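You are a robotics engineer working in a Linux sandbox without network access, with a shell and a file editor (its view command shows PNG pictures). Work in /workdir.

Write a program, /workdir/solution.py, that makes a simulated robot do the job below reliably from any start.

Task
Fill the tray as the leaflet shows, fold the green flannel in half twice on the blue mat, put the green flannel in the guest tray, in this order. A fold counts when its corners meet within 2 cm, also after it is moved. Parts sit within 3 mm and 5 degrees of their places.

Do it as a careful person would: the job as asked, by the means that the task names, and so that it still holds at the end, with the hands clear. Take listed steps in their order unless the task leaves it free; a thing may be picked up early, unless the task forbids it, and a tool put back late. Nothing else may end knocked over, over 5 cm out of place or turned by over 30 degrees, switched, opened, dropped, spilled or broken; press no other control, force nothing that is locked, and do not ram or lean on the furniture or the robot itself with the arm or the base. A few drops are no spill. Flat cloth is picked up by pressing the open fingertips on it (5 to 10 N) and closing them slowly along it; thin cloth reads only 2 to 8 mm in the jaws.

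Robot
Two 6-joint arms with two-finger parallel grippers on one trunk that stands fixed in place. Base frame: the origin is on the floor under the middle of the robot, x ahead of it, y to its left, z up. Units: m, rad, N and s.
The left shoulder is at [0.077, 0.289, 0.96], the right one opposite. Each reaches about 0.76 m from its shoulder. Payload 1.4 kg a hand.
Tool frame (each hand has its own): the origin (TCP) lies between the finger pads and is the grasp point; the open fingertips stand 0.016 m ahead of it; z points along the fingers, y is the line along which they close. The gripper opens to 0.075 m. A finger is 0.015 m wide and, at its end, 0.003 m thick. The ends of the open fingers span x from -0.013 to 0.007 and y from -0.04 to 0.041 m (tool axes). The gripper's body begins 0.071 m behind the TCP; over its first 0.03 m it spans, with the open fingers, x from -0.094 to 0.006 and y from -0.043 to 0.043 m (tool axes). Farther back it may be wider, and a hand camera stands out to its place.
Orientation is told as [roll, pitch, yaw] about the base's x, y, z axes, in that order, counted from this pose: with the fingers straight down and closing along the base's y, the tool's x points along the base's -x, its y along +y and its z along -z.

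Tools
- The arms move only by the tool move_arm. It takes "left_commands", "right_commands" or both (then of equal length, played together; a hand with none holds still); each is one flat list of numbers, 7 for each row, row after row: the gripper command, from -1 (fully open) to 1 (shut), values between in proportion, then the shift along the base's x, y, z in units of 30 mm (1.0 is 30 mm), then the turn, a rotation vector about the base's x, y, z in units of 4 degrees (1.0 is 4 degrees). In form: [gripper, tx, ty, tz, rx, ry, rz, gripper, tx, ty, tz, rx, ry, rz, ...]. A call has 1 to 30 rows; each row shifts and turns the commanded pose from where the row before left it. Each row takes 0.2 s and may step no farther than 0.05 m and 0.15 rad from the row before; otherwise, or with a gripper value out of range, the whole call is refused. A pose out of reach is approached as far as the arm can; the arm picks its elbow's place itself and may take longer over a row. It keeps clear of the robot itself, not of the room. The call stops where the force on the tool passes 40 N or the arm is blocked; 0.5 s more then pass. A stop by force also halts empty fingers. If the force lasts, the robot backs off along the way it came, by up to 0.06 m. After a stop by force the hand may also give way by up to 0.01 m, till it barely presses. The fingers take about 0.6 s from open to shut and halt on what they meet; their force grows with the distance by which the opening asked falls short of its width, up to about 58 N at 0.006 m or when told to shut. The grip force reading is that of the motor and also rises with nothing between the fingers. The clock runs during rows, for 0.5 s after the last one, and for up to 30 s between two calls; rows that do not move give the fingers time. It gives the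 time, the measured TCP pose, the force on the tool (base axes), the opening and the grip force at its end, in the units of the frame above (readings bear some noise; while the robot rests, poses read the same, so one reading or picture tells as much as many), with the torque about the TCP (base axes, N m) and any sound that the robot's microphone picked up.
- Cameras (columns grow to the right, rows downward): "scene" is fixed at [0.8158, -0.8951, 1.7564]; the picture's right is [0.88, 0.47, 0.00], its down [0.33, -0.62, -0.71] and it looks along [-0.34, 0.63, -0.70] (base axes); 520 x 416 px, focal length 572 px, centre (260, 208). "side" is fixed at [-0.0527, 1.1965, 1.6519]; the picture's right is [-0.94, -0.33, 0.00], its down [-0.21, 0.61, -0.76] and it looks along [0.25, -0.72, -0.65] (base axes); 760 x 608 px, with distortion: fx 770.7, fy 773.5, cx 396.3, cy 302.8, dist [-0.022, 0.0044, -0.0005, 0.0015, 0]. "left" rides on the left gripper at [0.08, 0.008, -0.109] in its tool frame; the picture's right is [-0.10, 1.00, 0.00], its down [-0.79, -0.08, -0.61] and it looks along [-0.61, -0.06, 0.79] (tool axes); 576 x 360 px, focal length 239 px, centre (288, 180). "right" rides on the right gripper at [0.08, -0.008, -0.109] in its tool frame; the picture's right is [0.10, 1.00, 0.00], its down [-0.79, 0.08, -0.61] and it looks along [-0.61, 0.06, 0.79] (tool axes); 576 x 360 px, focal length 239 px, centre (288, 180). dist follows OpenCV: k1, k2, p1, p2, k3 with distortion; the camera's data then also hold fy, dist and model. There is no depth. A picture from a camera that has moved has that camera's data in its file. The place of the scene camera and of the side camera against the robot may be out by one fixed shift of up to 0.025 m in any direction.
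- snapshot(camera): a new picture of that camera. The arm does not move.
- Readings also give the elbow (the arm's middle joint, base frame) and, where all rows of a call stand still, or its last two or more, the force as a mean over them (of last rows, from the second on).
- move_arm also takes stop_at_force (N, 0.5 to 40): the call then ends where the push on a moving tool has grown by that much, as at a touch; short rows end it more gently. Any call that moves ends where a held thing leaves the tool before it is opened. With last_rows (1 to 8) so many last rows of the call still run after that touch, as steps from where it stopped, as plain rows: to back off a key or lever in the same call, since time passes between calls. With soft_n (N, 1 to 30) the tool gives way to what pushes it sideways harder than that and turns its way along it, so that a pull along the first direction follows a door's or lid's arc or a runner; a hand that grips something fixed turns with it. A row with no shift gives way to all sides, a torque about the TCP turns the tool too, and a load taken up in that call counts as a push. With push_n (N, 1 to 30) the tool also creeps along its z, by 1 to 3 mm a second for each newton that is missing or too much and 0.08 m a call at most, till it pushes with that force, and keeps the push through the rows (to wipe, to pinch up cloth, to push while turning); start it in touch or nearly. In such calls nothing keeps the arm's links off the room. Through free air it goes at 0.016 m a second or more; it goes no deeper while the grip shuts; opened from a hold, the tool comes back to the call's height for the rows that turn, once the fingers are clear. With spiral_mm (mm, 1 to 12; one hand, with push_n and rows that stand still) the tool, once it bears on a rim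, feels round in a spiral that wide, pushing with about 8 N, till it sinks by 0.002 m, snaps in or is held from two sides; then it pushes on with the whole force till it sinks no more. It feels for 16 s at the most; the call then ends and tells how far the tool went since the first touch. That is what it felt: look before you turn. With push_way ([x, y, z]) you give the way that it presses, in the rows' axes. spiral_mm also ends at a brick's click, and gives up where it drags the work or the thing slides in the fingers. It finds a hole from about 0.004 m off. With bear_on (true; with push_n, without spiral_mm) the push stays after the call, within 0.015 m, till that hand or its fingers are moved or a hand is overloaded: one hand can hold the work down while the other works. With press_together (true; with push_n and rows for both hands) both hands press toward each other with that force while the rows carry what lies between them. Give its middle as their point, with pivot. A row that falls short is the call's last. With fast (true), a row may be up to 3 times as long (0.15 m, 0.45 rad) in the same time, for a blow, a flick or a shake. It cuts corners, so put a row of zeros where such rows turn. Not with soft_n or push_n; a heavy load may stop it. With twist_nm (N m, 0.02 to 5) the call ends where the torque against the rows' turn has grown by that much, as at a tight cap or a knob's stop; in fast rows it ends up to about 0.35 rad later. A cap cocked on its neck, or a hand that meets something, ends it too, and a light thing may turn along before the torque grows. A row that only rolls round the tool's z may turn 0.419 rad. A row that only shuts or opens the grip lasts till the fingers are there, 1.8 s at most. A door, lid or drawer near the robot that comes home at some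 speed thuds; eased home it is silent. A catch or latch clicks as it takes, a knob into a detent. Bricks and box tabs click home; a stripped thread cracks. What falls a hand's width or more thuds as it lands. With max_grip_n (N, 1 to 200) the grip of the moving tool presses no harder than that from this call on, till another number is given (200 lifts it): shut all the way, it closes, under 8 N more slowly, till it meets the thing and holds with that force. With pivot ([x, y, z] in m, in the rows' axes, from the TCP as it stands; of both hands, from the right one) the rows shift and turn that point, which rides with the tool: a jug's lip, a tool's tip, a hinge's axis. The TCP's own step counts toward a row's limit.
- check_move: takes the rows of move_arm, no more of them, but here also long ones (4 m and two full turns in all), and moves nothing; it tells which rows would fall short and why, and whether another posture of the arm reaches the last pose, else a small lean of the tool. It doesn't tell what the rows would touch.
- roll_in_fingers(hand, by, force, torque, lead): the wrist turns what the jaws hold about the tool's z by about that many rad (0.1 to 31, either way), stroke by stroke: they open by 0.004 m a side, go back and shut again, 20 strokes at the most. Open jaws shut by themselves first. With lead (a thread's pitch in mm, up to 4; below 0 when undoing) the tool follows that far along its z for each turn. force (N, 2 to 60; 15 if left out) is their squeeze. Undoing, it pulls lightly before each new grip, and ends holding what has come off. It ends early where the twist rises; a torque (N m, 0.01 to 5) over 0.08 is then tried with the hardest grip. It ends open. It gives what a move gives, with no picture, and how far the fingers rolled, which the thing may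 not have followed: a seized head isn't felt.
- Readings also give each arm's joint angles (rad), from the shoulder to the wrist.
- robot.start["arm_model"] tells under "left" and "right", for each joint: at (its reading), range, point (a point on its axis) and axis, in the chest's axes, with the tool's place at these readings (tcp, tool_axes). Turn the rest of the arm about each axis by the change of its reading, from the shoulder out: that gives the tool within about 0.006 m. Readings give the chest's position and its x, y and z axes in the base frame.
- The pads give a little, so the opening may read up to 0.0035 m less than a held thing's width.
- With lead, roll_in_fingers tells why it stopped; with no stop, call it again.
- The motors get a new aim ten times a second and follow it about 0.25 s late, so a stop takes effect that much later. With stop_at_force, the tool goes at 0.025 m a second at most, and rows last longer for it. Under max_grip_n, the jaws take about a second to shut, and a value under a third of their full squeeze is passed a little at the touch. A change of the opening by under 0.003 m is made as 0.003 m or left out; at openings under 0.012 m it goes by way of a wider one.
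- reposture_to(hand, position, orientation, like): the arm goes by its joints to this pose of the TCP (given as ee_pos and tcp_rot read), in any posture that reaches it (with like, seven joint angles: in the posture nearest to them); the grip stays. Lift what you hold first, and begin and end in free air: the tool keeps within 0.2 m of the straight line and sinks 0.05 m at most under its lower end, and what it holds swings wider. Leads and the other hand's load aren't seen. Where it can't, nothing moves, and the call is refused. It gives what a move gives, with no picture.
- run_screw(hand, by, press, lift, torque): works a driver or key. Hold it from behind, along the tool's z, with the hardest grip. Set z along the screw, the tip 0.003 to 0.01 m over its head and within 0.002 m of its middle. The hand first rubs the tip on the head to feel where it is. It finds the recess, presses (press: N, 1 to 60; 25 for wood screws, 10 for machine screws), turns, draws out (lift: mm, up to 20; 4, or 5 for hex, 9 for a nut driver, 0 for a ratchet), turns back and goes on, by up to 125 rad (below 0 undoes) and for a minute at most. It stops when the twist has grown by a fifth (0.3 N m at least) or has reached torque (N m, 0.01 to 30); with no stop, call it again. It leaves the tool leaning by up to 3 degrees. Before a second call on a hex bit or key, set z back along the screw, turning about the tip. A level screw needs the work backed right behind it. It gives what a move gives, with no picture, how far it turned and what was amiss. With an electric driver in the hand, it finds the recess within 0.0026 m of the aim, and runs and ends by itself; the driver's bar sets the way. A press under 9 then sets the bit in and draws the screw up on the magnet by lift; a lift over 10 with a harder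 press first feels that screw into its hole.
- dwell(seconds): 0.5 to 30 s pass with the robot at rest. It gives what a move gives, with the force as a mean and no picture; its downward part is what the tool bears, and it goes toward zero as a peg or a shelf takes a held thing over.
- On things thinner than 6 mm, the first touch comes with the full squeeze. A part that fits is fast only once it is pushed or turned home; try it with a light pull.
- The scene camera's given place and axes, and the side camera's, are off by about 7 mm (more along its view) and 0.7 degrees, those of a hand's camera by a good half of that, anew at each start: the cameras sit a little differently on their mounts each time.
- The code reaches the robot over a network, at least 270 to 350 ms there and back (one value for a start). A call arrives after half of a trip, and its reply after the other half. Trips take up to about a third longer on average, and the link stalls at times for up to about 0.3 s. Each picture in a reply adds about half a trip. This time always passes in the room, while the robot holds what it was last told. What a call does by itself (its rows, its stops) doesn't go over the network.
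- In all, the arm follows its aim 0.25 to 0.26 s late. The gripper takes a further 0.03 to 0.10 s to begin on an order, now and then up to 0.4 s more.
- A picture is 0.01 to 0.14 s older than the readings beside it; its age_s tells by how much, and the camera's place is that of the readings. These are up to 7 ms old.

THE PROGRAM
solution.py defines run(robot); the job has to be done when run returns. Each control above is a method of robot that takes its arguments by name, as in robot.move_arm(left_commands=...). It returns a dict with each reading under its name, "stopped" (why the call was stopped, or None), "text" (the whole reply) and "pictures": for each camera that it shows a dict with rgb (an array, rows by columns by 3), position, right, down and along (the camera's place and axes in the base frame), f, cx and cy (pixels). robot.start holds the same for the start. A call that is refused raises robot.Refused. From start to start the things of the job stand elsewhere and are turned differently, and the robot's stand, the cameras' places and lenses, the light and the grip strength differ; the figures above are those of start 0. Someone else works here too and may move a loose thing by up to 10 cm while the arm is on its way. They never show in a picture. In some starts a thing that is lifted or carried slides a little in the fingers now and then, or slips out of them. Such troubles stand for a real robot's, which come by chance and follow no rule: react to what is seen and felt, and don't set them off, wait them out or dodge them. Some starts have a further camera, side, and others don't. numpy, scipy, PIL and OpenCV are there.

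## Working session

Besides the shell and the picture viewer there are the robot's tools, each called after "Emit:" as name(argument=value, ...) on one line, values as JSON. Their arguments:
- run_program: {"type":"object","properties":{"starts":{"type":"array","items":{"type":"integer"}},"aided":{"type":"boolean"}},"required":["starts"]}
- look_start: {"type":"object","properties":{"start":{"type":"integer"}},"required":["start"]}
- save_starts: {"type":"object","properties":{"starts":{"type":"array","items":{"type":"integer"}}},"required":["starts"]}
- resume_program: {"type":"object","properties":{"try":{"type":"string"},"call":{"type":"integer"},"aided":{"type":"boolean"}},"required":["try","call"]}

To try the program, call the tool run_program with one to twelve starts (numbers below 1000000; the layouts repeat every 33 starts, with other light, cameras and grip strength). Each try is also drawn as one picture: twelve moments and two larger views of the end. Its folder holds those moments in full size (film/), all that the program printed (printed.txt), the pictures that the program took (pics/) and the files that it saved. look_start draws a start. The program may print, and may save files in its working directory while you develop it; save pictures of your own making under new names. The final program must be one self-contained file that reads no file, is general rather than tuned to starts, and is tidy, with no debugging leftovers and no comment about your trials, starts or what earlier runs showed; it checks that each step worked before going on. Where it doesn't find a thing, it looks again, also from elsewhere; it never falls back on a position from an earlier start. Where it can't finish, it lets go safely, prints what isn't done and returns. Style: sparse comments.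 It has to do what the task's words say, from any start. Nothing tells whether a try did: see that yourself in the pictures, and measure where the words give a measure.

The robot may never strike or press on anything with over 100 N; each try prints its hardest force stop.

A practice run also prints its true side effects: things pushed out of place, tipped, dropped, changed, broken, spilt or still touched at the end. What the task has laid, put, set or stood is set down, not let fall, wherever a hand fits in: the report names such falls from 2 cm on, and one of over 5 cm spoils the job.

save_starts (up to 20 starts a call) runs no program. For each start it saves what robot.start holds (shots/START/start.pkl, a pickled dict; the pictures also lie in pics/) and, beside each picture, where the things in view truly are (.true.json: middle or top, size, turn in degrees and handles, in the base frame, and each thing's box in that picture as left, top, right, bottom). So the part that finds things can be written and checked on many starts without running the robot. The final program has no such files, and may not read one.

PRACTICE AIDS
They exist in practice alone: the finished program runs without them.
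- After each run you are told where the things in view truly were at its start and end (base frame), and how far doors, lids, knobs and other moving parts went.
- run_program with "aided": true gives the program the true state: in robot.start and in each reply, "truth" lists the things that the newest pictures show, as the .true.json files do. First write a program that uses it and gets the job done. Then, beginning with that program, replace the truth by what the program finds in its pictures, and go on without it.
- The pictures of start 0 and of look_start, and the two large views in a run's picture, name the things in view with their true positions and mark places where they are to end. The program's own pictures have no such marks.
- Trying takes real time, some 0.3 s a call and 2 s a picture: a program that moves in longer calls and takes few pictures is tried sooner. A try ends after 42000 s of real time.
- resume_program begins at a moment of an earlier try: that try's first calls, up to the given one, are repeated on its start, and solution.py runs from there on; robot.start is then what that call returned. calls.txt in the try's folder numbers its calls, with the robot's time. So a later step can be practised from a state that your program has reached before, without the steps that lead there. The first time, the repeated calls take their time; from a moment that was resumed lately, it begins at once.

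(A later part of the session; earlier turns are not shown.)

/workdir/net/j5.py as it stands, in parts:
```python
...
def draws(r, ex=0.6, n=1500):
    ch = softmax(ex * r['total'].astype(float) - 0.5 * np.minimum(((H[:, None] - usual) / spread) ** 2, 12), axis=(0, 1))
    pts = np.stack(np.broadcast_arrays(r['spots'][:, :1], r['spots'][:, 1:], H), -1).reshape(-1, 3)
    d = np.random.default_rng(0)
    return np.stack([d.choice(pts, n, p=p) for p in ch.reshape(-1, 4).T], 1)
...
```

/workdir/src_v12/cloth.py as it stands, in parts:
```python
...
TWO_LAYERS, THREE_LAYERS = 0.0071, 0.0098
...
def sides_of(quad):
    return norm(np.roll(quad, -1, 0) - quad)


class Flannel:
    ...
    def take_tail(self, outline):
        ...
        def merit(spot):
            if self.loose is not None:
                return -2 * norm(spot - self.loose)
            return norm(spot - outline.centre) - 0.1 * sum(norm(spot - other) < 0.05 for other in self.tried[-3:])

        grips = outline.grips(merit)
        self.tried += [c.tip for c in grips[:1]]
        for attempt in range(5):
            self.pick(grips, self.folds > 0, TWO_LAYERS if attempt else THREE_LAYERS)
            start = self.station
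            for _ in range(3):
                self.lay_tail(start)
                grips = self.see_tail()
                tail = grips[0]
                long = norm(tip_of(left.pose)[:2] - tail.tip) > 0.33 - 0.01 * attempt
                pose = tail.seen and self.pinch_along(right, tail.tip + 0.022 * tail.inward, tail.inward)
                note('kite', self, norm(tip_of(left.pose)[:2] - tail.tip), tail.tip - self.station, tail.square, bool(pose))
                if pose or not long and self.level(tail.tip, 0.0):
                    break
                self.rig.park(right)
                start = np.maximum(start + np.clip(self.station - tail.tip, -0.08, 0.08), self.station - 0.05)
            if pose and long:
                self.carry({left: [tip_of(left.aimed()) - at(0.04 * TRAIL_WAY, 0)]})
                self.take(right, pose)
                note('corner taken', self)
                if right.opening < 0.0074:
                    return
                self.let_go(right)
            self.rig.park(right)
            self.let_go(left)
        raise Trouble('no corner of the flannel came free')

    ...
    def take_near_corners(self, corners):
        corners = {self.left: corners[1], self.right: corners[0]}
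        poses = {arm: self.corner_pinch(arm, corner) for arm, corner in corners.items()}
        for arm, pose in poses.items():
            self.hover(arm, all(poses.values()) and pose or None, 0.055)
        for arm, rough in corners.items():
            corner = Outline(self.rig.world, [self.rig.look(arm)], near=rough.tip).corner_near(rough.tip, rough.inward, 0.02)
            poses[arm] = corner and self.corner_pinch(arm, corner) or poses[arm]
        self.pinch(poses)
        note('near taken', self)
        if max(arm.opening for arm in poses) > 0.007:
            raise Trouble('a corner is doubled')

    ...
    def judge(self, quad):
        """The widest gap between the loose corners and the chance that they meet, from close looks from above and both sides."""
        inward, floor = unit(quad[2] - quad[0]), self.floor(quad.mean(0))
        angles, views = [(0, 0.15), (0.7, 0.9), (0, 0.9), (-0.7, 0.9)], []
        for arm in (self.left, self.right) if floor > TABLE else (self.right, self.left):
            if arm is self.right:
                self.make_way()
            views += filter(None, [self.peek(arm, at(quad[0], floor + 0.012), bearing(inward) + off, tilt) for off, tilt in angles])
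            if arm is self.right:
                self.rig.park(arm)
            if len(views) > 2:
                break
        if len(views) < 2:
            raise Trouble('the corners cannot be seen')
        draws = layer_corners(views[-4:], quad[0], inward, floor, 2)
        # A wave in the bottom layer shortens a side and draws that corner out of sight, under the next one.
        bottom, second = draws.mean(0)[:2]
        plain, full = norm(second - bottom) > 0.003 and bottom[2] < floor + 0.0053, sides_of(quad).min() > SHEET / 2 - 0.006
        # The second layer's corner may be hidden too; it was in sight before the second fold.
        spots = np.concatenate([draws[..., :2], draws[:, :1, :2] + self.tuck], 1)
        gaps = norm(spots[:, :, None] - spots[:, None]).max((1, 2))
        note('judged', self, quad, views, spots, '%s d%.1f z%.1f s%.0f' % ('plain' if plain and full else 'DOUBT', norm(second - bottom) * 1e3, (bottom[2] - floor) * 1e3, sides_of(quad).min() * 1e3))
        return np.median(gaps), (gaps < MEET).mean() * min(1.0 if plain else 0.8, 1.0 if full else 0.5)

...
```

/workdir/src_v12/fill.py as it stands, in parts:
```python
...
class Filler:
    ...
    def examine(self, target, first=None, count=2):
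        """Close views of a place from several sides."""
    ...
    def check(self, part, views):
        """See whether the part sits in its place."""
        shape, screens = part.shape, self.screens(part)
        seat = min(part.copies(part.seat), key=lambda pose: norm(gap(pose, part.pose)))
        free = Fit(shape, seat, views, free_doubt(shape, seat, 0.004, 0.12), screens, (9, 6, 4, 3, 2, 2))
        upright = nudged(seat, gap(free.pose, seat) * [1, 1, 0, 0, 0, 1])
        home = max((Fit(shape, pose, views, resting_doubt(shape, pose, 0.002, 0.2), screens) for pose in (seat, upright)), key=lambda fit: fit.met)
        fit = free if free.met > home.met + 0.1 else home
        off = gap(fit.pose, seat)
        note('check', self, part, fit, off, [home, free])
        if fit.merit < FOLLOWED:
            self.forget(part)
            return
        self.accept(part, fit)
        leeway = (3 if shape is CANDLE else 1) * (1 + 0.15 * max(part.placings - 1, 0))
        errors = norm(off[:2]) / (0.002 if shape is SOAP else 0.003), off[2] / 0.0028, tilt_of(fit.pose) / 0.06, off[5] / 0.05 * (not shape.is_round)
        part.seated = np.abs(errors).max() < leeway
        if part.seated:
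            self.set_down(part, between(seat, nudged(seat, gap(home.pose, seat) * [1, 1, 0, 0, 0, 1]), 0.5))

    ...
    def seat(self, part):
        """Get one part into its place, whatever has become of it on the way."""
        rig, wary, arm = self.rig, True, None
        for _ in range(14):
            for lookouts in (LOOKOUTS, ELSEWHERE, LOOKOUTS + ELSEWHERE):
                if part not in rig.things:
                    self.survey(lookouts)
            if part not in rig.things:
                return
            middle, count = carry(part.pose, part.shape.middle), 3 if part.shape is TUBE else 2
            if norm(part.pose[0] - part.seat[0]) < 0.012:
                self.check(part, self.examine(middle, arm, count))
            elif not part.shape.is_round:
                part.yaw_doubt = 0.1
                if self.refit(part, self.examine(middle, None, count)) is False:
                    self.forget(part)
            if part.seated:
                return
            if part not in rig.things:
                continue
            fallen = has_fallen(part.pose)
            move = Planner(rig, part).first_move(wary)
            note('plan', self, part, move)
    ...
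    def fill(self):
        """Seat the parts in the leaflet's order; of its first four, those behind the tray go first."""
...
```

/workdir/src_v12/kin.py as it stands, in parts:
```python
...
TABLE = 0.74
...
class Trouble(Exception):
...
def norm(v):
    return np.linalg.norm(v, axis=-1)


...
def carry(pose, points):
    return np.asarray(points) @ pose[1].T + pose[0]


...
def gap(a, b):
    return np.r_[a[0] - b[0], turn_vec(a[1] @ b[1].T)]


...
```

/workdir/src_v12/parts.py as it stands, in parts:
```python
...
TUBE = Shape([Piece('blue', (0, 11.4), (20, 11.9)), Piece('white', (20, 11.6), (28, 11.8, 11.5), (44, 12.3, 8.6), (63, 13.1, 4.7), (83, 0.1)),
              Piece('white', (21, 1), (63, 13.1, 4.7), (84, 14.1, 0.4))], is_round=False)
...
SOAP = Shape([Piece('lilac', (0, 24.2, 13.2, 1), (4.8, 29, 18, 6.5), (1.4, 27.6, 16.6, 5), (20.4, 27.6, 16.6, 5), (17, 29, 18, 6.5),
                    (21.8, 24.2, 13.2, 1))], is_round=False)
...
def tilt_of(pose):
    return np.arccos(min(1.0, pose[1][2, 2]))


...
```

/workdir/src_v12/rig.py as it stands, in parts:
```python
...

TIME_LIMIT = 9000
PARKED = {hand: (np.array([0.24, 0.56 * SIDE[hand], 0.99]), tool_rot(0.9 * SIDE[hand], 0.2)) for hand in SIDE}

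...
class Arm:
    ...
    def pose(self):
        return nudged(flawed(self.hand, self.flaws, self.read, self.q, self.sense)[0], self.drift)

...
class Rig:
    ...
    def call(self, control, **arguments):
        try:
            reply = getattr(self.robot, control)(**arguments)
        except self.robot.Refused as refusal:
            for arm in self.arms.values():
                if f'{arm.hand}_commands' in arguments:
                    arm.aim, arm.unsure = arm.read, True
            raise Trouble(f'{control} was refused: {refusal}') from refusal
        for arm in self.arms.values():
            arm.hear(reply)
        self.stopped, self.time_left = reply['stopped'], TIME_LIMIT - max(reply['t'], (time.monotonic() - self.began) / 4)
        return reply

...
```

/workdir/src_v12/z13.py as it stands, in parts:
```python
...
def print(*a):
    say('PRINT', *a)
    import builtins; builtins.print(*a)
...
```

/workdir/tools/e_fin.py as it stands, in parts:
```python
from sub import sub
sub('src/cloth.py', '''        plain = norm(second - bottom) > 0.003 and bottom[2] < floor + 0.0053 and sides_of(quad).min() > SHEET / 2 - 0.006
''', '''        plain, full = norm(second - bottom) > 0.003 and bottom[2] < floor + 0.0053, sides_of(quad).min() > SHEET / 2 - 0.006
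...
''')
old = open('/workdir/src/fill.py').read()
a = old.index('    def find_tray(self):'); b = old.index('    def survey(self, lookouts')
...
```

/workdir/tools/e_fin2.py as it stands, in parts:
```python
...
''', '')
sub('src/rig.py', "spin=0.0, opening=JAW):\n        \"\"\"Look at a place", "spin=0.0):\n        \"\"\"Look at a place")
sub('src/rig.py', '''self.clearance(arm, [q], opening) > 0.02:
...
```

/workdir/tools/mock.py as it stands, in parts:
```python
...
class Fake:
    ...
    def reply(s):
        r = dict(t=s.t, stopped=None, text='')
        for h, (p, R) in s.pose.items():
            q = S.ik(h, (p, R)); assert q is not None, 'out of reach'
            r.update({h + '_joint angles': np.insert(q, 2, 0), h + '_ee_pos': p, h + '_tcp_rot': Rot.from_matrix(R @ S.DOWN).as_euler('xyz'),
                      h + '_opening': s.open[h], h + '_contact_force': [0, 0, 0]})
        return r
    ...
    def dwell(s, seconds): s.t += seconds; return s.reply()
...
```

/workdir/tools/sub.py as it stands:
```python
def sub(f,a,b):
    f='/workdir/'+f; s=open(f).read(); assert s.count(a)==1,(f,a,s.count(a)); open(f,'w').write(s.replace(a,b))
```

```bash
cd /workdir; sed -n 94,158p src/parts.py; sed -n '1,95p' src/plan.py; grep -l "check soap" runs/*/say.txt | cut -d_ -f1 | uniq -c
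```

```text
def bottle(colour):
    return Shape([Piece(colour, (0, 13.5), (1.5, 14.9), (59.5, 14.9), (63.3, 13.7), (66.4, 10.3)),
                  Piece(colour, (66.4, 10.3), (81.3, 10.3), (81.9, 9.7))], labelled=True)


TUBE = Shape([Piece('blue', (0, 11.4), (20, 11.9)), Piece('white', (20, 11.6), (28, 11.8, 11.5), (44, 12.3, 8.6), (63, 13.1, 4.7), (83, 0.1)),
              Piece('white', (21, 1), (63, 13.1, 4.7), (84, 14.1, 0.4))], is_round=False)
DISH = Shape([Piece('teal', (0, 37.2, 25.2, 6), (10, 39, 27, 8), (16.6, 39, 27, 8), (17.5, 38.2, 26.2, 7.2))],
             mouth=(17.2, 35.8, 23.8, 4.5), is_round=False)
SOAP = Shape([Piece('lilac', (0, 24.2, 13.2, 1), (4.8, 29, 18, 6.5), (1.4, 27.6, 16.6, 5), (20.4, 27.6, 16.6, 5), (17, 29, 18, 6.5),
                    (21.8, 24.2, 13.2, 1))], is_round=False)
POT = Shape([Piece('white', (0, 24), (44.5, 24.1), (44.8, 23.8))], [(44.5, 24.1)], mouth=(44.6, 21.2))
CANDLE = Shape([Piece('red', (0, 17.4), (26.2, 18.9))], [(26.2, 18.9)])
CANDLE.pieces[0].core[::2, 2] = CANDLE.height  # in the pot only its top shows
LID = Shape([Piece('bamboo', (0, 20), (5.9, 20)), Piece('bamboo', (5.9, 24), (11.6, 24)),
             Piece('bamboo', (11.6, 7.6), (25.8, 7.6), (26.8, 6.6))], [(11.6, 24)])


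class Fixtures:
    """The tray, as what parts rest on, and it and the robot's base plate as they block the view."""

    def __init__(self, world):
        self.world = world

    @property
    def pose(self):
        return flat_pose(self.world.tray)

    def hides(self, points, eye):
        def at_height(z):
            return points + np.clip((z - points[:, 2:]) / np.maximum(eye[2] - points[:, 2:], 1e-3), 0, 1) * (eye - points)

        by_plate = np.any([box_distance(at_height(z), *PLATE) < 0.006 for z in (0.845, 0.895)], 0)
        return by_plate | (tray_distance(at_height(TABLE + TRAY_HIGH - 0.001), self.world.tray) < -0.0005)


class Thing:
    """A shape somewhere: in the room, or riding on the tray or in a hand."""

    def __init__(self, name, shape):
        self.name, self.shape = name, shape
        self.base = self.local = None

    def put(self, pose, base=None):
        self.base, self.local = base, compose(invert(base.pose), pose) if base else pose

    @property
    def pose(self):
        return compose(self.base.pose, self.local) if self.base else self.local

    def solids(self):
        return [carry(self.pose, piece.points[::2]) for piece in self.shape.pieces]

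    def distance(self, points):
        local = carry(invert(self.pose), points)
        return np.min([piece.distance(local) for piece in self.shape.pieces], 0)

    def hides(self, points, eye):
        back = invert(self.pose)
        points, eye = carry(back, points), carry(back, eye)
        if norm(cross(self.shape.middle - eye, unit(points - eye))).min(initial=1) > np.hypot(self.shape.radius, self.shape.height / 2):
            return np.zeros(len(points), bool)
        return self.shape.hides(points, eye)




# ---------------------------------------------------------------- choosing grips

PAD = 0.008
IN_BAY = [(-0.037, 0), (-0.012, 0.04), (-0.012, -0.04), (-0.087, 0)]
BESIDE_TRAY = [(x, y) for x in (-0.08, 0.0, 0.08) for y in (-0.19, -0.28)]


class Grip:
    """A way to hold a part: the pads' point on it (mm), the hand's heading, the width, and how far to open to let go."""

    def __init__(self, point, heading, width, play=10, cost=0.0, seats=True, pad=PAD, spare=18):
        self.point, self.heading, self.width, self.play = np.array(point) / 1000, heading, width / 1000, play / 1000
        self.cost, self.seats, self.pad = cost, seats, pad
        self.wide = min(self.width + spare / 1000, JAW)

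    def hold(self, lean):
        """The tool's pose in the part's frame."""
        R = tool_rot(self.heading, lean)
        return self.point - self.pad * R[:, 2], R


class Part(Thing):
    """A thing with its place on its host: the point in the host's frame, and how deep it is sunk there."""

    def __init__(self, name, shape, grips, squeeze, host, place, sunk):
        super().__init__(name, shape)
        self.grips, self.squeeze, self.host, self.place, self.sunk = grips, squeeze, host, np.array(place), sunk
        self.lifted = self.seated = False
        self.placings, self.alarms, self.yaw_doubt = 0, 0, 0.1

    @property
    def seat(self):
        return compose(self.host.pose, (self.place, rz(np.pi / 2 * isinstance(self.host, Fixtures))))

    @property
    def top(self):
        return carry(self.pose, self.shape.points)[:, 2].max()

    def copies(self, pose):
        """The poses that look the same; a lying tube may also roll a little in the grip."""
        count = 24 if self.shape.is_round else 2
        rolls = (0.0, -0.15, 0.15) if self.shape is TUBE and has_fallen(pose) else (0.0,)
        return [(pose[0], pose[1] @ rz(2 * np.pi * k / count + roll)) for k in range(count) for roll in rolls]


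def kit(tray):
    """The parts in the leaflet's order."""
    square = np.pi / 2
    by_body = [Grip((0, 0, 49), 0, 29.8), Grip((0, 0, 76), 0, 20.6, cost=0.3), Grip((0, 0, 45), 0, 29.8, cost=0.4, seats=False, pad=0.011, spare=9)]
    parts = [Part(f'{colour} bottle', bottle(colour), by_body, 25, tray, at(hole, HOLE_FLOOR), TRAY_HIGH - HOLE_FLOOR)
             for colour, (hole, _) in zip(('green', 'orange', 'pink'), HOLES)]
    grips = [Grip((0, 0, 56), square, 24.5), Grip((0, 0, 52), 0, 16), Grip((0, 0, 70), square, 26, cost=0.3), Grip((0, 0, 68), 0, 11, cost=0.3),
             Grip((0, 0, 15), square, 23.4, cost=0.1, seats=False), Grip((0, 0, 48), square, 24.5, cost=0.2, seats=False, pad=0.0135, spare=10)]
    tube = Part('toothpaste', TUBE, grips, 20, tray, at(HOLES[3][0], TUBE_FLOOR), TRAY_HIGH - TUBE_FLOOR)
    pot = Part('pot', POT, [Grip((0, 0, 34), 0, 48)], 25, tray, at(POT_SEAT, POT_FLOOR), TRAY_HIGH - POT_FLOOR)
    grips = [Grip((0, 0, 16), 0, 54, 7, seats=False), Grip((37.5, 0, 19.6), square, 3, 11, 0.2), Grip((-37.5, 0, 19.6), square, 3, 11, 0.2),
             Grip((0, 25.5, 19.6), 0, 3, 11, 0.2), Grip((0, -25.5, 19.6), 0, 3, 11, 0.2)]
    dish = Part('dish', DISH, grips, 40, tray, at(DISH_SEAT, DISH_FLOOR), TRAY_HIGH - DISH_FLOOR)
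    candle = Part('candle', CANDLE, [Grip((0, 0, 27), 0, 37.6)], 15, pot, (0, 0, 0.005), 0.04)
    grips = [Grip((0, 0, 18), square, 58, 5), Grip((0, 0, 18), 0, 36, 5, 0.1), Grip((0, 0, 24), square, 58, 5, 0.4), Grip((0, 0, 24), 0, 36, 5, 0.4)]
    soap = Part('soap', SOAP, grips, 15, dish, (0, 0, 0.0045), 0.013)
    lid = Part('lid', LID, [Grip((0, 0, 24), 0, 15.2)], 20, pot, (0, 0, 0.0389), 0.0059)
    return parts + [tube, pot, dish, candle, soap, lid]


def has_fallen(pose):
    return bool(tilt_of(pose) > 0.55)


def tipped(shape, pose, spin):
    """The pose, tipped by a rotation vector over its lowest edge."""
    offsets = shape.points @ pose[1].T
    edge = offsets[(offsets @ turn(spin)[2]).argmin()]
    return pose[0] + edge - turn(spin) @ edge, turn(spin) @ pose[1]


class Move:
    """One lift: which arm holds the part how, the copies of its pose at both ends, and how well that suits."""

    def __init__(self, arm, grip, lean, start, goal, merit, seats):
        self.arm, self.grip, self.lean, self.hold = arm, grip, lean, grip.hold(lean)
        self.start, self.goal, self.merit, self.seats = start, goal, merit, seats
        self.rest = goal


class Planner:
    def __init__(self, rig, part):
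        self.rig, self.part = rig, part
        leans = range(-22, 24) if has_fallen(part.pose) else range(-6, 12)
        self.ways = list(itertools.product(rig.arms.values(), part.grips, np.array(leans) / 10))
        self.margin = -0.001 if has_fallen(part.pose) else 0.002
        self.known = {}

      2 runs/028
     12 runs/029
      8 runs/030
      7 runs/031
     11 runs/048
      3 runs/049
     12 runs/051
     12 runs/052
```

```bash
cd /workdir; for d in runs/05[12]_start* runs/04[89]_start*; do grep -E "letting go soap|check soap|check dish|plan soap|review soap" $d/say.txt | sed -E 's/^\[[0-9]+ [0-9]+s\] //; s/ \[.*//; s/c[0-9.]+ s[0-9.]+ //; s/check //; s/letting go soap/go/; s/plan soap//; s/ merit.*//; s/review soap/REV/; s/\|[^)]*\)/)/; s/ m0\.[0-9]+//' | tr '\n' ' ' | sed "s|^|${d##*start} |" | cut -c1-420; echo; done | grep soap
```

```text
135 dish err(0,-0,0)0 at(81,48,20) (0.3,-0.1,-0.0)  right grip0 lean0.6 go (-0.6,0.3,7.3) soap err(0,-0,0)1 at(80,47,25) (-1.0,-1.0,0.1) REV err(1,0,1)0 (-0.5,-0.7,0.7) 
138 dish err(-0,1,0)0 at(82,49,20) (0.5,1.5,-0.2)  right grip0 lean0.5 go (0.2,0.7,8.4) soap err(1,0,0)-0 at(81,51,25) (0.4,2.2,0.5)  right grip2 lean0.5 go (0.1,-0.6,3.5) soap err(1,-0,-0)1 at(83,48,25) (2.5,-0.9,-0.3)  right grip2 lean0.5 go (0.1,0.7,1.3) soap err(0,0,-1)0 at(83,48,25) (2.0,-0.4,-0.4) REV err(-0,0,0)0 (1.5,-0.5,0.3) 
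142 dish err(0,0,0)0 at(80,47,20) (-0.8,-0.9,0.1)  left grip0 lean0.4 go (0.0,-0.2,9.2) soap err(0,-0,1)-0 at(78,50,25) (-2.3,2.3,1.4)  left grip2 lean0.3 go (-0.6,0.5,2.1) soap err(0,0,0)-0 at(81,48,25) (0.6,0.7,0.6) REV err(1,-0,1)-0 (1.2,0.3,1.0) 
146 dish err(-1,0,0)-0 at(82,47,20) (0.5,-0.7,-0.1)  right grip0 lean0.4 go (-0.3,0.3,8.7) soap err(-0,-1,1)1 at(83,50,25) (1.6,1.3,0.6)  left grip2 lean0.3 go (0.1,-0.2,3.7) soap err(0,1,1)-1 tilt0/4 at(82,45,25) (0.2,-1.8,1.2)  left grip2 lean0.3 go (0.2,0.1,1.2) soap err(-1,0,0)-1 at(82,48,25) (-0.1,0.5,0.5) REV err(0,-0,0)0 (1.2,-0.1,0.4) 
149 dish err(0,0,-0)0 at(80,49,20) (-0.7,1.4,-0.3)  left grip0 lean0.5 go (1.1,-0.8,12.7) soap err(0,-0,0)-1 at(81,48,25) (0.7,-0.9,0.4) REV err(-0,-1,1)-1 (0.3,-1.3,1.2) 
151 dish err(-0,-0,0)-0 at(82,50,20) (1.0,1.6,0.1)  right grip0 lean0.4 go (-0.5,0.1,6.3) soap err(-0,1,0)-0 at(80,51,25) (-1.7,2.9,0.4)  right grip2 lean0.4 go (0.4,-0.1,2.3) soap err(-0,0,-0)1 at(83,48,25) (1.4,-0.6,0.0) REV err(-0,0,-0)0 (1.5,-0.8,-0.0) 
153 dish err(0,-0,0)0 at(80,49,20) (-0.9,0.8,-0.1)  right grip0 lean0.8 go (2.2,-0.2,5.0) soap err(-0,-2,1)1 at(83,49,25) (2.0,-1.3,0.8)  left grip2 lean0.3 go (-0.4,-0.0,1.6) soap err(-0,-0,-0)-1 at(81,49,25) (0.3,0.5,-0.0) REV err(-0,0,0)-0 (0.2,0.7,0.2) 
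155 dish err(-1,-1,1)-0 at(82,49,20) (0.0,0.1,0.4)  left grip0 lean0.6 go (-0.4,-0.2,9.3) soap err(0,0,0)-1 at(79,47,25) (-1.6,-0.7,0.2) REV err(-1,0,0)-0 (-3.3,-1.0,0.3) 
157 dish err(-0,0,0)-0 at(80,49,20) (-1.0,1.4,-0.1)  right grip0 lean0.5 go (-0.2,0.3,8.2) soap err(-1,0,2)-1 tilt0/3 at(81,48,25) (-0.3,-0.0,2.2)  right grip2 lean0.5 go (-0.6,-0.1,2.9) soap err(0,0,1)-1 at(80,50,25) (-0.0,1.7,1.1) REV err(0,0,0)-0 (-0.4,1.7,0.1) 
160 dish err(0,-0,-0)0 at(82,49,20) (1.0,0.8,-0.3)  right grip0 lean0.6 go (-1.1,-0.9,9.2) soap err(-1,0,0)0 at(83,48,25) (0.9,-0.1,0.2)  right grip2 lean0.7 go (0.1,1.2,6.0) soap err(-0,1,0)1 at(82,50,25) (0.3,2.1,0.5) REV err(-0,1,0)1 (0.4,2.2,0.4) 
162 dish err(0,0,-0)1 at(80,49,20) (-0.7,1.4,-0.4)  right grip0 lean0.7 go (-0.7,-0.0,7.2) soap err(0,0,-0)0 at(77,49,25) (-3.4,0.5,0.1)  right grip2 lean0.7 go (-0.0,-0.1,1.1) soap err(-0,-0,0)0 at(82,49,25) (1.3,-0.2,0.1) REV err(0,-0,0)0 (1.7,0.2,0.3) 
164 dish err(0,-0,0)0 at(82,49,20) (1.3,0.9,0.2)  left grip0 lean0.5 go (0.1,-0.0,2.2) soap err(-0,-0,1)-0 at(81,51,25) (-1.1,2.2,0.8)  left grip2 lean0.3 go (0.5,-0.5,2.1) soap err(-0,0,0)-1 at(83,48,25) (1.2,0.0,0.3) REV err(0,1,0)-0 (1.7,0.1,0.5) 
165 dish err(-0,-0,0)-0 at(81,48,20) (-0.3,-0.2,-0.1)  right grip0 lean0.6 go (-0.3,0.0,8.7) soap err(1,1,-0)1 at(82,48,25) (1.9,0.7,-0.4) REV err(0,0,2)0 (1.2,0.4,1.7) 
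166 dish err(-0,-1,0)0 at(82,50,20) (0.7,1.5,0.1)  right grip0 lean0.5 go (-0.1,0.1,6.5) soap err(-0,1,0)1 at(80,50,25) (-1.8,2.0,0.2)  right grip2 lean0.5 go (-0.1,-0.3,1.8) soap err(-0,0,0)1 at(83,48,25) (1.5,-0.4,0.2) REV err(-0,-0,0)0 (1.4,-0.9,0.5) 
169 dish err(0,-1,-0)0 at(82,50,20) (1.4,1.4,-0.3)  right grip0 lean0.4 go (0.8,0.4,6.5) soap err(1,-0,-0)2 at(79,50,25) (-2.2,1.0,-0.3)  right grip2 lean0.4 go (0.4,0.3,0.9) soap err(-0,-1,-0)-0 at(83,48,25) (1.1,-1.3,0.0) REV err(-1,-0,1)-1 (0.4,-1.1,0.6) 
170 dish err(-1,-0,0)-0 at(83,49,20) (1.4,0.9,-0.2)  left grip0 lean0.8 go (1.0,-0.1,3.1) soap err(-1,-0,1)-1 at(81,49,25) (-1.3,0.3,0.8) REV err(-0,0,1)-1 (-1.1,0.6,0.7) 
173 dish err(0,-0,0)0 at(81,49,20) (0.1,0.8,-0.1)  right grip0 lean0.8 go (-0.2,-0.2,8.2) soap err(0,0,1)-0 at(81,49,25) (0.0,0.9,0.9) REV err(0,1,0)-0 (0.2,1.4,0.6) 
176 dish err(-0,-0,0)0 at(82,49,20) (0.8,0.6,0.0)  right grip0 lean0.5 go (0.2,-0.3,8.6) soap err(0,1,-0)0 at(80,49,25) (-1.1,1.6,-0.1) REV err(0,1,1)0 (-1.3,1.3,0.9) 
177 dish err(0,-4,-2)-0 tilt4/7 at(83,52,26) (3.3,1.0,3.5) dish err(0,-0,0)0 at(81,50,20) (0.2,1.7,-0.2)  right grip0 lean0.3 go (-0.1,-0.7,5.5) soap err(0,-0,-0)0 at(80,48,25) (-1.1,-0.9,0.1) REV err(-0,-0,0)0 (-1.2,-0.9,0.1) 
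180 dish err(-0,0,-0)0 at(80,48,20) (-1.1,0.3,-0.3)  right grip1 lean-0.5 go (0.4,0.5,1.4)  left grip0 lean0.3 go (-0.2,0.6,8.0) soap err(0,-0,-0)-0 at(81,48,25) (0.6,-0.5,-0.1) 
183 dish err(0,0,0)-0 at(81,49,20) (0.2,1.3,-0.1)  right grip0 lean0.3 go (-0.4,-0.1,11.3) soap err(-0,0,1)0 at(80,50,25) (-1.1,1.5,0.8) REV err(-0,-0,1)0 (-1.1,1.2,0.6) 
185 dish err(-1,-0,0)0 at(81,50,20) (-0.5,1.7,0.1)  left grip0 lean0.3 go (-0.3,-0.2,9.9) soap err(-0,1,1)1 at(78,49,25) (-3.0,0.9,1.4)  left grip2 lean0.3 go (1.3,-0.6,1.5) soap err(0,0,1)-0 at(84,49,25) (3.4,0.4,0.8)  left grip2 lean0.3 go (0.1,-0.5,1.2) soap err(0,0,1)-0 at(80,50,25) (-0.6,1.3,1.1) REV err(0,0,1)-0 (-0.3,1.3,0.9) 
192 dish err(0,0,0)0 at(82,47,20) (1.3,-0.8,0.2)  left grip0 lean0.3 go (0.1,0.0,8.0) soap err(-0,0,1)-0 at(79,47,25) (-2.9,-0.3,0.9)  left grip2 lean0.3 go (0.7,-0.1,1.9) soap err(-0,0,1)0 at(84,48,25) (2.2,0.6,0.8) REV err(0,-0,-0)0 (2.4,0.2,0.1) 
196 dish err(-0,0,0)-1 at(82,48,20) (0.7,0.0,-0.1)  right grip0 lean0.4 go (0.4,0.2,0.1)  left grip0 lean0.3 go (-0.0,0.7,8.2) soap err(-0,0,0)0 at(81,49,25) (-0.5,1.4,0.2) REV err(-0,0,0)0 (-0.7,1.3,0.4) 
66 dish err(0,0,0)-0 at(81,49,20) (0.1,1.4,-0.1)  right grip0 lean0.6 go (0.2,-0.2,6.1) soap err(0,-1,1)-1 at(80,50,25) (-0.6,0.2,0.7) REV err(-1,-1,0)-0 (-2.2,0.3,0.4) 
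68 dish err(0,-0,0)-1 at(82,49,20) (1.2,0.8,-0.0)  right grip0 lean0.3 go (-0.4,-0.2,4.3) soap err(-0,-0,0)0 at(79,49,25) (-2.6,0.3,0.3)  left grip2 lean0.3 go (-0.1,-0.6,0.6) soap err(-1,1,2)-0 tilt0/2 at(83,47,25) (1.2,-1.1,2.4) REV err(-0,0,0)0 (1.0,-1.2,0.2) 
71 dish err(-0,0,0)-0 at(83,46,20) (1.6,-1.5,0.1)  left grip0 lean0.8 go (-0.7,0.2,12.2) soap err(0,1,0)-2 at(79,47,25) (-2.4,0.4,0.3)  left grip2 lean0.5 go (-0.3,-0.3,1.0) soap err(-1,1,1)-0 at(83,47,25) (0.5,0.3,1.1) REV err(-1,1,1)-1 (0.3,0.5,0.9) 
74 dish err(0,-0,0)-0 at(80,49,20) (-0.7,0.6,-0.2)  right grip0 lean0.8 go (0.5,0.4,7.0) soap err(1,-0,1)-0 at(81,49,25) (1.0,0.2,0.7) REV err(-0,-1,0)1 (0.1,-0.0,0.4) 
77 dish err(0,1,0)0 at(80,47,20) (-0.5,-0.3,0.1)  right grip0 lean0.5 go (0.4,-0.3,6.3) soap err(35,-2,-85)0 tilt7/0 at(46,49,110) (0.1,-0.3,-0.0) 
79 dish err(-1,0,0)0 at(81,49,20) (-0.7,1.0,-0.1)  right grip1 lean0.5 go (-0.4,-0.2,0.1)  right grip0 lean0.5 go (0.4,0.3,8.4) soap err(1,0,1)1 at(79,49,25) (-1.1,0.9,0.9) REV err(0,0,-0)0 (-1.4,0.8,0.0) 
81 dish err(0,-0,0)-0 at(81,49,20) (0.5,0.9,-0.2)  right grip1 lean-0.5  right grip1 lean-0.5  right grip1 lean-0.5 go (-0.1,1.0,0.6)  left grip0 lean0.3 go (-0.0,0.2,5.0) soap err(1,0,1)0 at(81,50,25) (0.3,1.7,0.6) REV err(1,0,1)0 (0.3,1.8,0.6) 
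86 dish err(-0,-0,0)-0 at(80,50,20) (-1.3,1.8,-0.2)  left grip0 lean0.3 go (-0.5,0.1,7.7) soap err(-0,-0,0)0 at(81,50,25) (0.2,0.9,0.3)  left grip2 lean0.3 go (1.0,-0.6,1.9) soap err(-0,-0,-0)-0 at(82,48,25) (1.1,-1.0,-0.3) REV err(-1,1,-0)0 (0.9,0.3,-0.0) 
93 dish err(-1,0,0)-0 at(82,48,20) (0.2,0.2,0.2)  left grip0 lean0.3 go (-0.5,-0.3,7.9) soap err(-0,0,-0)0 at(80,48,25) (-1.3,0.3,-0.3) REV err(-2,1,-1)0 (-3.4,0.5,-0.5) dish err(-1,0,0)-1 at(82,48,20) (0.3,0.2,0.2) 
95 dish err(-0,0,0)-0 at(83,49,20) (1.7,1.2,-0.1)  right grip0 lean0.6 go (0.5,0.2,9.0) soap err(0,-0,1)-0 at(81,50,25) (-0.6,1.1,0.6) REV err(-0,0,1)-1 (-0.8,1.9,0.7) 
97 dish err(-0,0,0)-0 at(83,48,20) (1.6,0.5,-0.1)  right grip0 lean0.4 go (-0.1,0.6,0.8)  left grip0 lean0.3 go (-0.2,0.0,6.1) soap err(-0,-0,1)-0 at(81,50,25) (-0.9,1.5,0.7) REV err(-0,-0,1)0 (-0.9,1.5,0.7) 
73 dish err(-0,0,0)0 at(82,47,20) (0.9,-0.7,-0.1)  left grip0 lean0.6 go (-0.3,0.4,7.7) soap err(0,0,0)-1 at(81,49,25) (-0.2,1.6,0.1) REV err(-0,0,1)-1 (-0.7,1.8,0.6) 
77 dish err(1,-0,0)1 at(81,48,20) (0.8,-0.3,-0.2)  right grip0 lean0.5 go (-0.3,-0.1,10.7) soap err(0,-0,1)0 at(80,49,25) (-1.4,0.7,0.8) REV err(0,0,1)1 (-0.9,1.2,0.7) 
93 dish err(133,176,1)-3 tilt31/0 at(-53,-126,19) (-0.5,1.4,-0.5) dish err(144,178,3)1 tilt29/0 at(-65,-130,17) (-1.3,-0.7,-0.3) dish err(165,187,4)-6 tilt24/0 at(-84,-137,16) (0.0,1.4,-0.5) dish err(-1,0,1)-0 at(83,50,20) (1.2,2.0,0.6)  left grip0 lean0.3 go (0.0,0.5,6.0) soap err(0,0,1)0 at(81,49,25) (-0.4,0.2,0.8) REV err(1,0,0)0 (0.1,0.2,0.4) 
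```

```bash
cd /workdir/tools; cat > e13.py <<'E'
from sub import sub
sub('src/cloth.py', "TWO_LAYERS if attempt else THREE_LAYERS)", "TWO_LAYERS if attempt % 2 else THREE_LAYERS)")
sub('src/cloth.py', "if right.opening < 0.0074:", "if right.opening < THREE_LAYERS:")
sub('src/cloth.py', """> 0.007:
            raise Trouble('a corner is doubled')""", """> THREE_LAYERS:
            raise Trouble('a corner is bunched')""")
sub('src/cloth.py', """        # A wave in the bottom layer shortens a side and draws that corner out of sight, under the next one.
        bottom, second = draws.mean(0)[:2]
        plain, full = norm(second - bottom) > 0.003 and bottom[2] < floor + 0.0053, sides_of(quad).min() > SHEET / 2 - 0.006
""", """        # Where a wave has drawn a lower corner out of sight, the stack is too thin there, or a side too short.
        (bottom, second, third, _), spare = draws.mean(0), sides_of(quad).min() - SHEET / 2
        stacked = norm(second - bottom) > 0.003 and norm(third - bottom) > 0.0105 and bottom[2] < floor + 0.0053
        plain, full = stacked and (spare > 0.0025 or floor == TABLE), spare > -0.006
""")
sub('src/rig.py', "TIME_LIMIT = 9000\n", "# When to give up, by the robot's clock and by the computer's.\nTIME_LIMIT, CLOCK_LIMIT = 11000, 20000\n")
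sub('src/rig.py', "TIME_LIMIT - max(reply['t'], (time.monotonic() - self.began) / 4)", "min(TIME_LIMIT - reply['t'], (self.began + CLOCK_LIMIT - time.monotonic()) / 3)")
sub('src/fill.py', """        errors = norm(off[:2]) / (0.002 if shape is SOAP else 0.003), off[2] / 0.0028, tilt_of(fit.pose) / 0.06, off[5] / 0.05 * (not shape.is_round)
""", """        aside = norm(off[:2]) / 0.003
        if shape is SOAP:
            # Nothing centres the soap: it has to suit both the dish and the dish's recess.
            aside = norm(off[:2] + np.outer((-1, 1), gap(part.host.pose, part.host.seat)[:2])).max() / 0.0021
        errors = aside, off[2] / 0.0028, tilt_of(fit.pose) / 0.06, off[5] / 0.05 * (not shape.is_round)
""")
sub('src/fill.py', """            middle, count = carry(part.pose, part.shape.middle), 3 if part.shape is TUBE else 2
            if norm(part.pose[0] - part.seat[0]) < 0.012:
                self.check(part, self.examine(middle, arm, count))
""", """            middle = carry(part.pose, part.shape.middle)
            if norm(part.pose[0] - part.seat[0]) < 0.012:
                self.check(part, self.examine(middle, arm, 2 if part.shape.is_round else 3))
""")
sub('src/fill.py', "self.examine(middle, None, count)", "self.examine(middle, None, 3 if part.shape is TUBE else 2)")
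E
python e13.py; cd ..; grep -n "^def gap" -A5 src/kin.py; grep -n "^def between" -A5 src/kin.py; grep -n "^SHEET" src/*.py; sed -n 159,247p src/parts.py; cat tools/m4.py | head -50; cat > solution.py <<'E'
import time
def run(robot):
    a, b = time.monotonic(), time.time()
    r = robot.dwell(seconds=10)
    print(r['t'], time.monotonic() - a, time.time() - b, time.ctime())
E
```

```text
94:def gap(a, b):
95-    return np.r_[a[0] - b[0], turn_vec(a[1] @ b[1].T)]
96-
97-
98-def between(a, b, share):
99-    return nudged(a, gap(b, a) * share)
98:def between(a, b, share):
99-    return nudged(a, gap(b, a) * share)
100-
101-
102-def flat_pose(xy_yaw):
103-    return at(xy_yaw, TABLE), rz(xy_yaw[2])
src/outline.py:5:SHEET = 0.31
src/y0.py:4:SHEET = 0.31
class Sight:
    """What one view shows of a shape at about a pose."""

    def __init__(self, view, shape, pose, screens):
        self.view, self.shape = view, shape
        points, normals, pieces = shape.contour(view, compose(invert(pose), view.pose))
        self.full = len(points)
        shown = self.shown(carry(pose, points), screens)
        self.points, self.normals, self.pieces = points[shown], normals[shown], pieces[shown]

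    def shown(self, points, screens):
        view = self.view
        shown = view.sees(view.project(points), 4) & (view.local(points)[:, 2] > 0.03)
        for screen in screens:
            shown &= ~screen.hides(points, view.pose[0])
        return shown

    def find(self, pose, reach):
        """The likeliest edge across each point."""
        view, uv, rows = self.view, self.view.project(carry(pose, self.points)), np.arange(len(self.points))
        profiles, offsets = across(view.colour, uv, self.normals, reach + 2)
        level = ndimage.gaussian_filter1d(profiles, 6, axis=1)
        rise = rises(profiles) / norm(level)[..., None]
        strength = np.sqrt(np.maximum(9 * (rise ** 2).sum(-1) - 8 * (rise * unit(level)).sum(-1) ** 2, 0))
        hues = sample(view.hues, uv[:, None] + offsets[:, None] * self.normals[:, None])
        own = np.ones_like(strength)
        for k, piece in enumerate(self.shape.pieces):
            own[self.pieces == k] = likeness_in_shade(hues[self.pieces == k], piece.colour, self.shape.labelled and k == 0)
        fitting = 0.15 + np.roll(own, 9, 1) * (1 - 0.5 * np.roll(own, -9, 1))
        crests = (strength == ndimage.maximum_filter1d(strength, 5, axis=1)) & (np.abs(offsets) <= reach) & (strength > 0.025)
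        merit = crests * np.sqrt(np.minimum(strength, 0.25)) * fitting * np.exp(-(offsets / reach) ** 2)
        i = np.clip(merit.argmax(1), 1, len(offsets) - 2)
        a, b, c = (strength[rows, i + k] for k in (-1, 0, 1))
        self.found = uv + self.normals * (offsets[i] + 0.2 + 0.125 * np.clip((a - c) / np.minimum(a - 2 * b + c, -1e-9), -1, 1))[:, None]
        self.trust = crests[rows, i] * np.minimum(b / 0.08, 1) * np.minimum(2 * fitting[rows, i], 1)

    def misfit(self, pose):
        points = carry(pose, self.points)
        pull = self.view.pull(points, self.normals)
        return ((self.found - self.view.project(points)) * self.normals).sum(1), np.c_[pull, cross(points - pose[0], pull)]


class Fit:
    """A shape's pose, drawn from a guess to the edges in the views; the doubt is the spread of its twist."""

    def __init__(self, shape, guess, views, doubt, screens=(), reaches=(6, 4, 3, 2, 2)):
        info, twist, self.pose = np.linalg.inv(doubt), np.zeros(6), guess
        self.met, self.colour, self.seen, self.sights = 0.0, 0.0, 0.0, []
        for reach in reaches:
            sights = [s for s in (Sight(view, shape, self.pose, screens) for view in views) if len(s.points) > max(10, 0.2 * s.full)]
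            if not sights:
                return
            for sight in sights:
                sight.find(self.pose, reach)
            trust = np.concatenate([sight.trust for sight in sights])
            for scale in (reach / 2, reach / 3, reach / 4):
                miss, J = map(np.concatenate, zip(*(sight.misfit(self.pose) for sight in sights)))
                weight = trust * edge_weights(miss, scale)
                twist = twist + np.linalg.solve(J.T * weight @ J + info, J.T @ (weight * miss) - info @ twist)
                self.pose = nudged(guess, twist)
        self.sights, self.spread = sights, np.linalg.inv(J.T * weight @ J + info)
        self.seen = sum(len(sight.points) / sight.full for sight in sights)
        self.met = np.mean(trust * np.exp(-(miss / 1.0) ** 2))
        shades = []
        for sight, piece in itertools.product(sights, shape.pieces):
            core = carry(self.pose, piece.core)
            hues = sample(sight.view.hues, sight.view.project(core))[sight.shown(core, screens)]
            shades += [np.max([likeness_in_shade(hues, p.colour, shape.labelled and piece is shape.pieces[0]) for p in shape.pieces], 0)]
        self.colour = np.concatenate(shades + [[0]]).mean()

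    @property
    def merit(self):
        return self.met * self.colour * min(1.0, 0.5 + self.seen)


def tilt_of(pose):
    return np.arccos(min(1.0, pose[1][2, 2]))


def resting_doubt(shape, pose, shift, yaw):
    return np.diag([shift, shift, 0.001, 0.003, 0.003, 1e-4 if shape.is_round and tilt_of(pose) < 0.05 else yaw]) ** 2


def free_doubt(shape, pose, shift, swing):
    """The doubt of a part that may be shifted, and swung about its middle, in any way."""
    axes = pose[1].T * [[swing], [swing], [1e-4 if shape.is_round else swing]]
    twists = np.vstack([np.eye(3, 6) * shift, np.c_[cross(axes, -pose[1] @ shape.middle), axes]])
    return twists.T @ twists

exec(open('/workdir/tools/m1.py').read().split('for L in')[0])
for L in [LAYOUTS[int(a)] for a in sys.argv[1:]] or LAYOUTS:
    robot, rig = make(L); tray = S.Fixtures(rig.world)
    for part in S.kit(tray): part.put(part.seat, tray); rig.things.append(part)
    f = S.Flannel(rig); st = f.station; NEXT = [None]; ev = []
    x = max(f.mat_corner[0] + 0.035, 0.316) + .015
    bay = np.add(L, S.BAY); mat = np.maximum(st + [.1, .12], [.4, 0])
    def note(tag, *a):
        if tag in ('over bay', 'down2'): POLY[0] = NEXT[0]
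        if tag == 'down': POLY[0] = rect(np.array([x, st[1] + .01]), .158, .31); NEXT[0] = rect(POLY[0][0], .16, .16)
        if tag == 'down2': ev.append('eased%.2f' % a[-1])
        if tag == 'stretched': POLY[0] = rect(np.array([x, st[1] + .01]), .31, .31)
        if tag == 'judged': ev.append('J%d' % len(a[2]))
        if tag == 'TROUBLE': print(a[1], [(x.name, x.lineno) for x in traceback.extract_tb(a[1].__traceback__)[1:6]]); rig.began -= 1e5
    S.note = note; S.print = lambda *a: 0
    gaps = iter([.004, .023, .01, .0205, .05, .004, .01, .01])
    S.layer_corners = lambda views, corner, inward, floor, folds: np.r_[corner, floor] + np.array([[[0, 0, .003], [0, 0, .009], [0, 0, .015], [next(gaps), 0, .02]]] * 9)
    mp = f.move_packet
    def move_packet(q, to_bay):
        NEXT[0] = rect(bay - [.08, .085], .16, .16) if to_bay else rect(mat - [.073, .08], .16, .16); ev.append('>' + 'mb'[to_bay]); return mp(q, to_bay)
    f.move_packet = move_packet
    ft = rig.find_tray; rig.find_tray = lambda: (ft(), ev.append('TRAY'))
    bo = f.back_off
    def back_off(paths, pace):
        ev.append('room' + '/'.join(''.join('01'[bool(f.has_room(arm, [p]))] for p in poses) for arm, poses in paths.items())); bo(paths, pace)
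    f.back_off = back_off
    POLY[0] = rect(st + [0.0, 0.01], .31, .31)
    r = f.fold_and_stow(); S.clear_hands(rig); print(L, r, '%.0fs' % robot.t, *ev)
```

Emit:
run_program(starts=[0], aided=true)

```text
start 0: the program ran to its end; ended at 11 s after 1 calls; force stops 0; side effects: none; picture: runs/057_start0/film.png
truly, at the start (base frame, m): green mini bottle middle [0.665, -0.061, 0.781], turned 22.0 degrees; orange mini bottle middle [0.614, -0.189, 0.781], turned -105.0 degrees; pink mini bottle middle [0.569, -0.277, 0.781], turned 121.0 degrees; mini toothpaste middle [0.668, -0.148, 0.782], turned 118.0 degrees; teal dish middle [0.326, -0.172, 0.749], turned -90.0 degrees; lilac soap middle [0.413, -0.186, 0.751], turned -32.0 degrees; china pot middle [0.439, -0.294, 0.762], turned -32.0 degrees; red votive candle middle [0.5, -0.188, 0.754], turned 49.0 degrees; bamboo lid middle [0.354, -0.287, 0.753], turned 105.0 degrees; green flannel middle [0.51, 0.286, 0.764], its own corners [[0.596, 0.283, 0.748], [0.507, 0.253, 0.743], [0.554, 0.227, 0.76], [0.446, 0.427, 0.744]], 22% lying open; blue mat top [0.48, 0.425, 0.74], turned 90.0 degrees; guest tray top [0.398, 0.0, 0.748], turned -90.0 degrees; guest tray middle [0.455, 0.0, 0.754], turned -90.0 degrees
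truly, at the end (base frame, m): green mini bottle middle [0.665, -0.061, 0.781], turned 22.0 degrees; orange mini bottle middle [0.614, -0.189, 0.781], turned -105.0 degrees; pink mini bottle middle [0.569, -0.277, 0.781], turned 121.0 degrees; mini toothpaste middle [0.668, -0.148, 0.782], turned 118.0 degrees; teal dish middle [0.326, -0.172, 0.749], turned -90.0 degrees; lilac soap middle [0.413, -0.186, 0.751], turned -32.0 degrees; china pot middle [0.439, -0.294, 0.762], turned -32.0 degrees; red votive candle middle [0.5, -0.188, 0.754], turned 49.0 degrees; bamboo lid middle [0.354, -0.287, 0.753], turned 105.0 degrees; green flannel middle [0.51, 0.286, 0.764], its own corners [[0.596, 0.283, 0.748], [0.507, 0.253, 0.743], [0.554, 0.227, 0.76], [0.446, 0.427, 0.744]], 22% lying open; blue mat top [0.48, 0.425, 0.74], turned 90.0 degrees; guest tray top [0.398, 0.0, 0.748], turned -90.0 degrees; guest tray middle [0.455, 0.0, 0.754], turned -90.0 degrees
10.7 5.595727222003916 5.595727205276489 Mon Jan  4 03:41:28 2027
```

```bash
cd /workdir/tools; python - <<'E'
from sub import sub
sub('src/cloth.py', """(bottom, second, third, _), spare = draws.mean(0), sides_of(quad).min() - SHEET / 2""", """(bottom, second, third, _), short = draws.mean(0), SHEET / 2 - sides_of(quad).min()""")
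sub('src/cloth.py', "(spare > 0.0025 or floor == TABLE), spare > -0.006", "(short < 0.0025 or floor == TABLE), short < 0.006")
E
cd ..; grep -n "FOLLOWED =\|FOLLOWED," src/*.py | head -3; for k in "check soap" "review soap" "check dish" "check toothpaste"; do echo $k $(grep -h "$k" runs/05[12]_start*/say.txt | awk '{print $5 $6}' | tr -d 'm' | sed 's/0\.//g' | head -24); done; ./mk.sh setup parts plan fill outline judge cloth main weights z0 q0 z13 dev; cd tools; (timeout 100 python m4.py 0 5 2>&1 | tail -5 | cut -c1-400); head -30 m1.py; head -30 m5.py
```

```text
src/parts.py:5:SURE, FOUND, FOLLOWED = 0.5, 0.38, 0.16
check soap 78c98 76c98 80c98 81c98 60c98 73c98 73c98 72c98 71c98 71c98 76c98 78c98 83c97 81c98 85c98 66c98 65c98 81c98 83c98 83c97 88c98 80c98 70c98 74c97
review soap 71c99 75c99 69c99 64c99 76c99 74c99 78c99 53c99 59c99 80c97 86c99 75c99 72c99 77c87 74c99 73c98 77c99 83c99 85c99 75c99 79c99 66c99 87c99
check dish 79c97 78c97 84c97 81c97 84c97 84c97 81c97 56c97 76c97 72c97 73c97 82c97 84c97 73c95 80c97 77c97 80c97 83c97 67c98 80c97 85c97 86c88 85c97 87c97
check toothpaste 75c96 82c99 67c94 70c93 45c97 68c96 82c95 77c96 79c98 74c98 71c99 79c99 75c98 71c98 78c95 75c99 78c97 77c99 77c1.00 80c93 76c99 75c98 66c99 78c97
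3488 solution.py
(0.455, 0) True 650s room111/111 eased0.00 room1111 J4 >m J4 TRAY >b J4 >b J4 >m room111/111 eased0.00 room1111 J4 TRAY >b J4
(0.505, -0.1) True 665s room111/111 eased0.00 room1111 J4 >m J4 TRAY >b J4 >b J4 >m room111/111 eased0.00 room1111 J4 TRAY >b J4
from mock import *
import traceback, cv2, time
POLY = [None]
def fake_map(views, points):
    o = points[0, 0, :2]; m = np.zeros(points.shape[:2], np.uint8)
    cv2.fillPoly(m, [np.round((np.array(POLY[0]) - o) / .002 * 16).astype(np.int32)[:, ::-1]], 1, shift=4)
    return m, np.zeros(m.shape, bool)
S.cloth_map = fake_map
def rect(c, w, h, yaw=0): return c + np.array([[0, 0], [w, 0], [w, h], [0, h]]) @ S.rz(yaw)[:2, :2].T
for L in [LAYOUTS[int(a)] for a in sys.argv[1:]] or LAYOUTS:
    robot, rig = make(L); S.fake_fill(rig); f = S.Flannel(rig); print(L, f.station.round(3), f.mat_corner.round(3))
    st = f.station; SEEN = []
    def note(tag, *a):
        if tag == 'stretched': POLY[0] = rect(st + [0.0, 0.01], .31, .31) if SEEN else [st + [0, .02], st + [.21, .2], st + [0, .39]]; SEEN.append(1)
    S.note = note
    def t(name, fn):
        t0, c0 = robot.t, time.process_time()
        try: r = fn(); print('  ', name, 'ok %.0fs cpu %.1f' % (robot.t - t0, time.process_time() - c0)) if os.environ.get('V') else 0; return r
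        except S.Trouble as e:
            print('  ', name, 'TROUBLE', e, [(x.name, x.lineno) for x in traceback.extract_tb(e.__traceback__)[2:6]]); f.recover()
    def peeks_(arm, spot, heading):
        out = []
        for off, tilt in ((0, 0.15), (0.8, 0.9), (0, 1.0), (-0.8, 0.9)):
            target = S.at(spot, .752)
            if f.peek([arm], target, heading + off, tilt):
                d = target - S.carry(arm.aimed(), [.08, 0, -.109]); out.append('%.2f/%.2f' % (np.arccos(-S.unit(d)[2]), S.norm(d)))
            else: out.append(None)
        print('   peeks', arm.hand, *out)
    w = S.TRAIL_WAY; n = S.left_of(w)
    POLY[0] = [st - .0 * w, st + .24 * w - .09 * n, st + .40 * w, st + .24 * w + .09 * n]
# smoke test of the dev hooks
exec(open('/workdir/tools/m1.py').read().split('for L in')[0])
import json, glob
truth = json.load(open(glob.glob('/workdir/shots/0/pics/*scene*.true.json')[0]))
truth = truth if isinstance(truth, list) else truth.get('things', truth)
for L in LAYOUTS[:1]:
    robot, rig = make(L); tray = S.Fixtures(rig.world)
    for part in S.kit(tray): part.put(part.seat, tray); rig.things.append(part)
    S.DEV['truth'] = truth; S.DEV['tray'] = np.r_[L, 0]
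    f = S.Flannel(rig); st = f.station; NEXT = [None]
    x = max(f.mat_corner[0] + 0.035, 0.316) + .015
    bay = np.add(L, S.BAY); mat = np.maximum(st + [.1, .12], [.4, 0])
    real = S.note
    def note(tag, *a):
        if tag in ('over bay', 'down2'): POLY[0] = NEXT[0]
        if tag == 'down': POLY[0] = rect(np.array([x, st[1] + .01]), .158, .31); NEXT[0] = rect(POLY[0][0], .16, .16)
        if tag == 'stretched': POLY[0] = rect(np.array([x, st[1] + .01]), .31, .31)
        real(tag, *a)
    S.note = note
    gaps = iter([.004, .023, .01, .023, .05, .01, .01])
    S.layer_corners = lambda views, corner, inward, floor, folds: np.r_[corner, floor] + np.array([[[0, 0, .003], [0, 0, .009], [0, 0, .015], [next(gaps), 0, .02]]] * 9)
    mp = f.move_packet
    def move_packet(q, to_bay):
        NEXT[0] = rect(bay - [.08, .085], .16, .16) if to_bay else rect(mat - [.073, .08], .16, .16); return mp(q, to_bay)
    f.move_packet = move_packet
    POLY[0] = rect(st + [0.0, 0.01], .31, .31)
    r = f.fold_and_stow(); S.clear_hands(rig); print(L, r, '%.0fs' % robot.t)
    try: 1/0
    except Exception as e:
        S.note('TROUBLE', f, e); fl = S.Filler(rig); S.note('trouble', fl, fl.parts[0], e); S.print('x', 1)
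```

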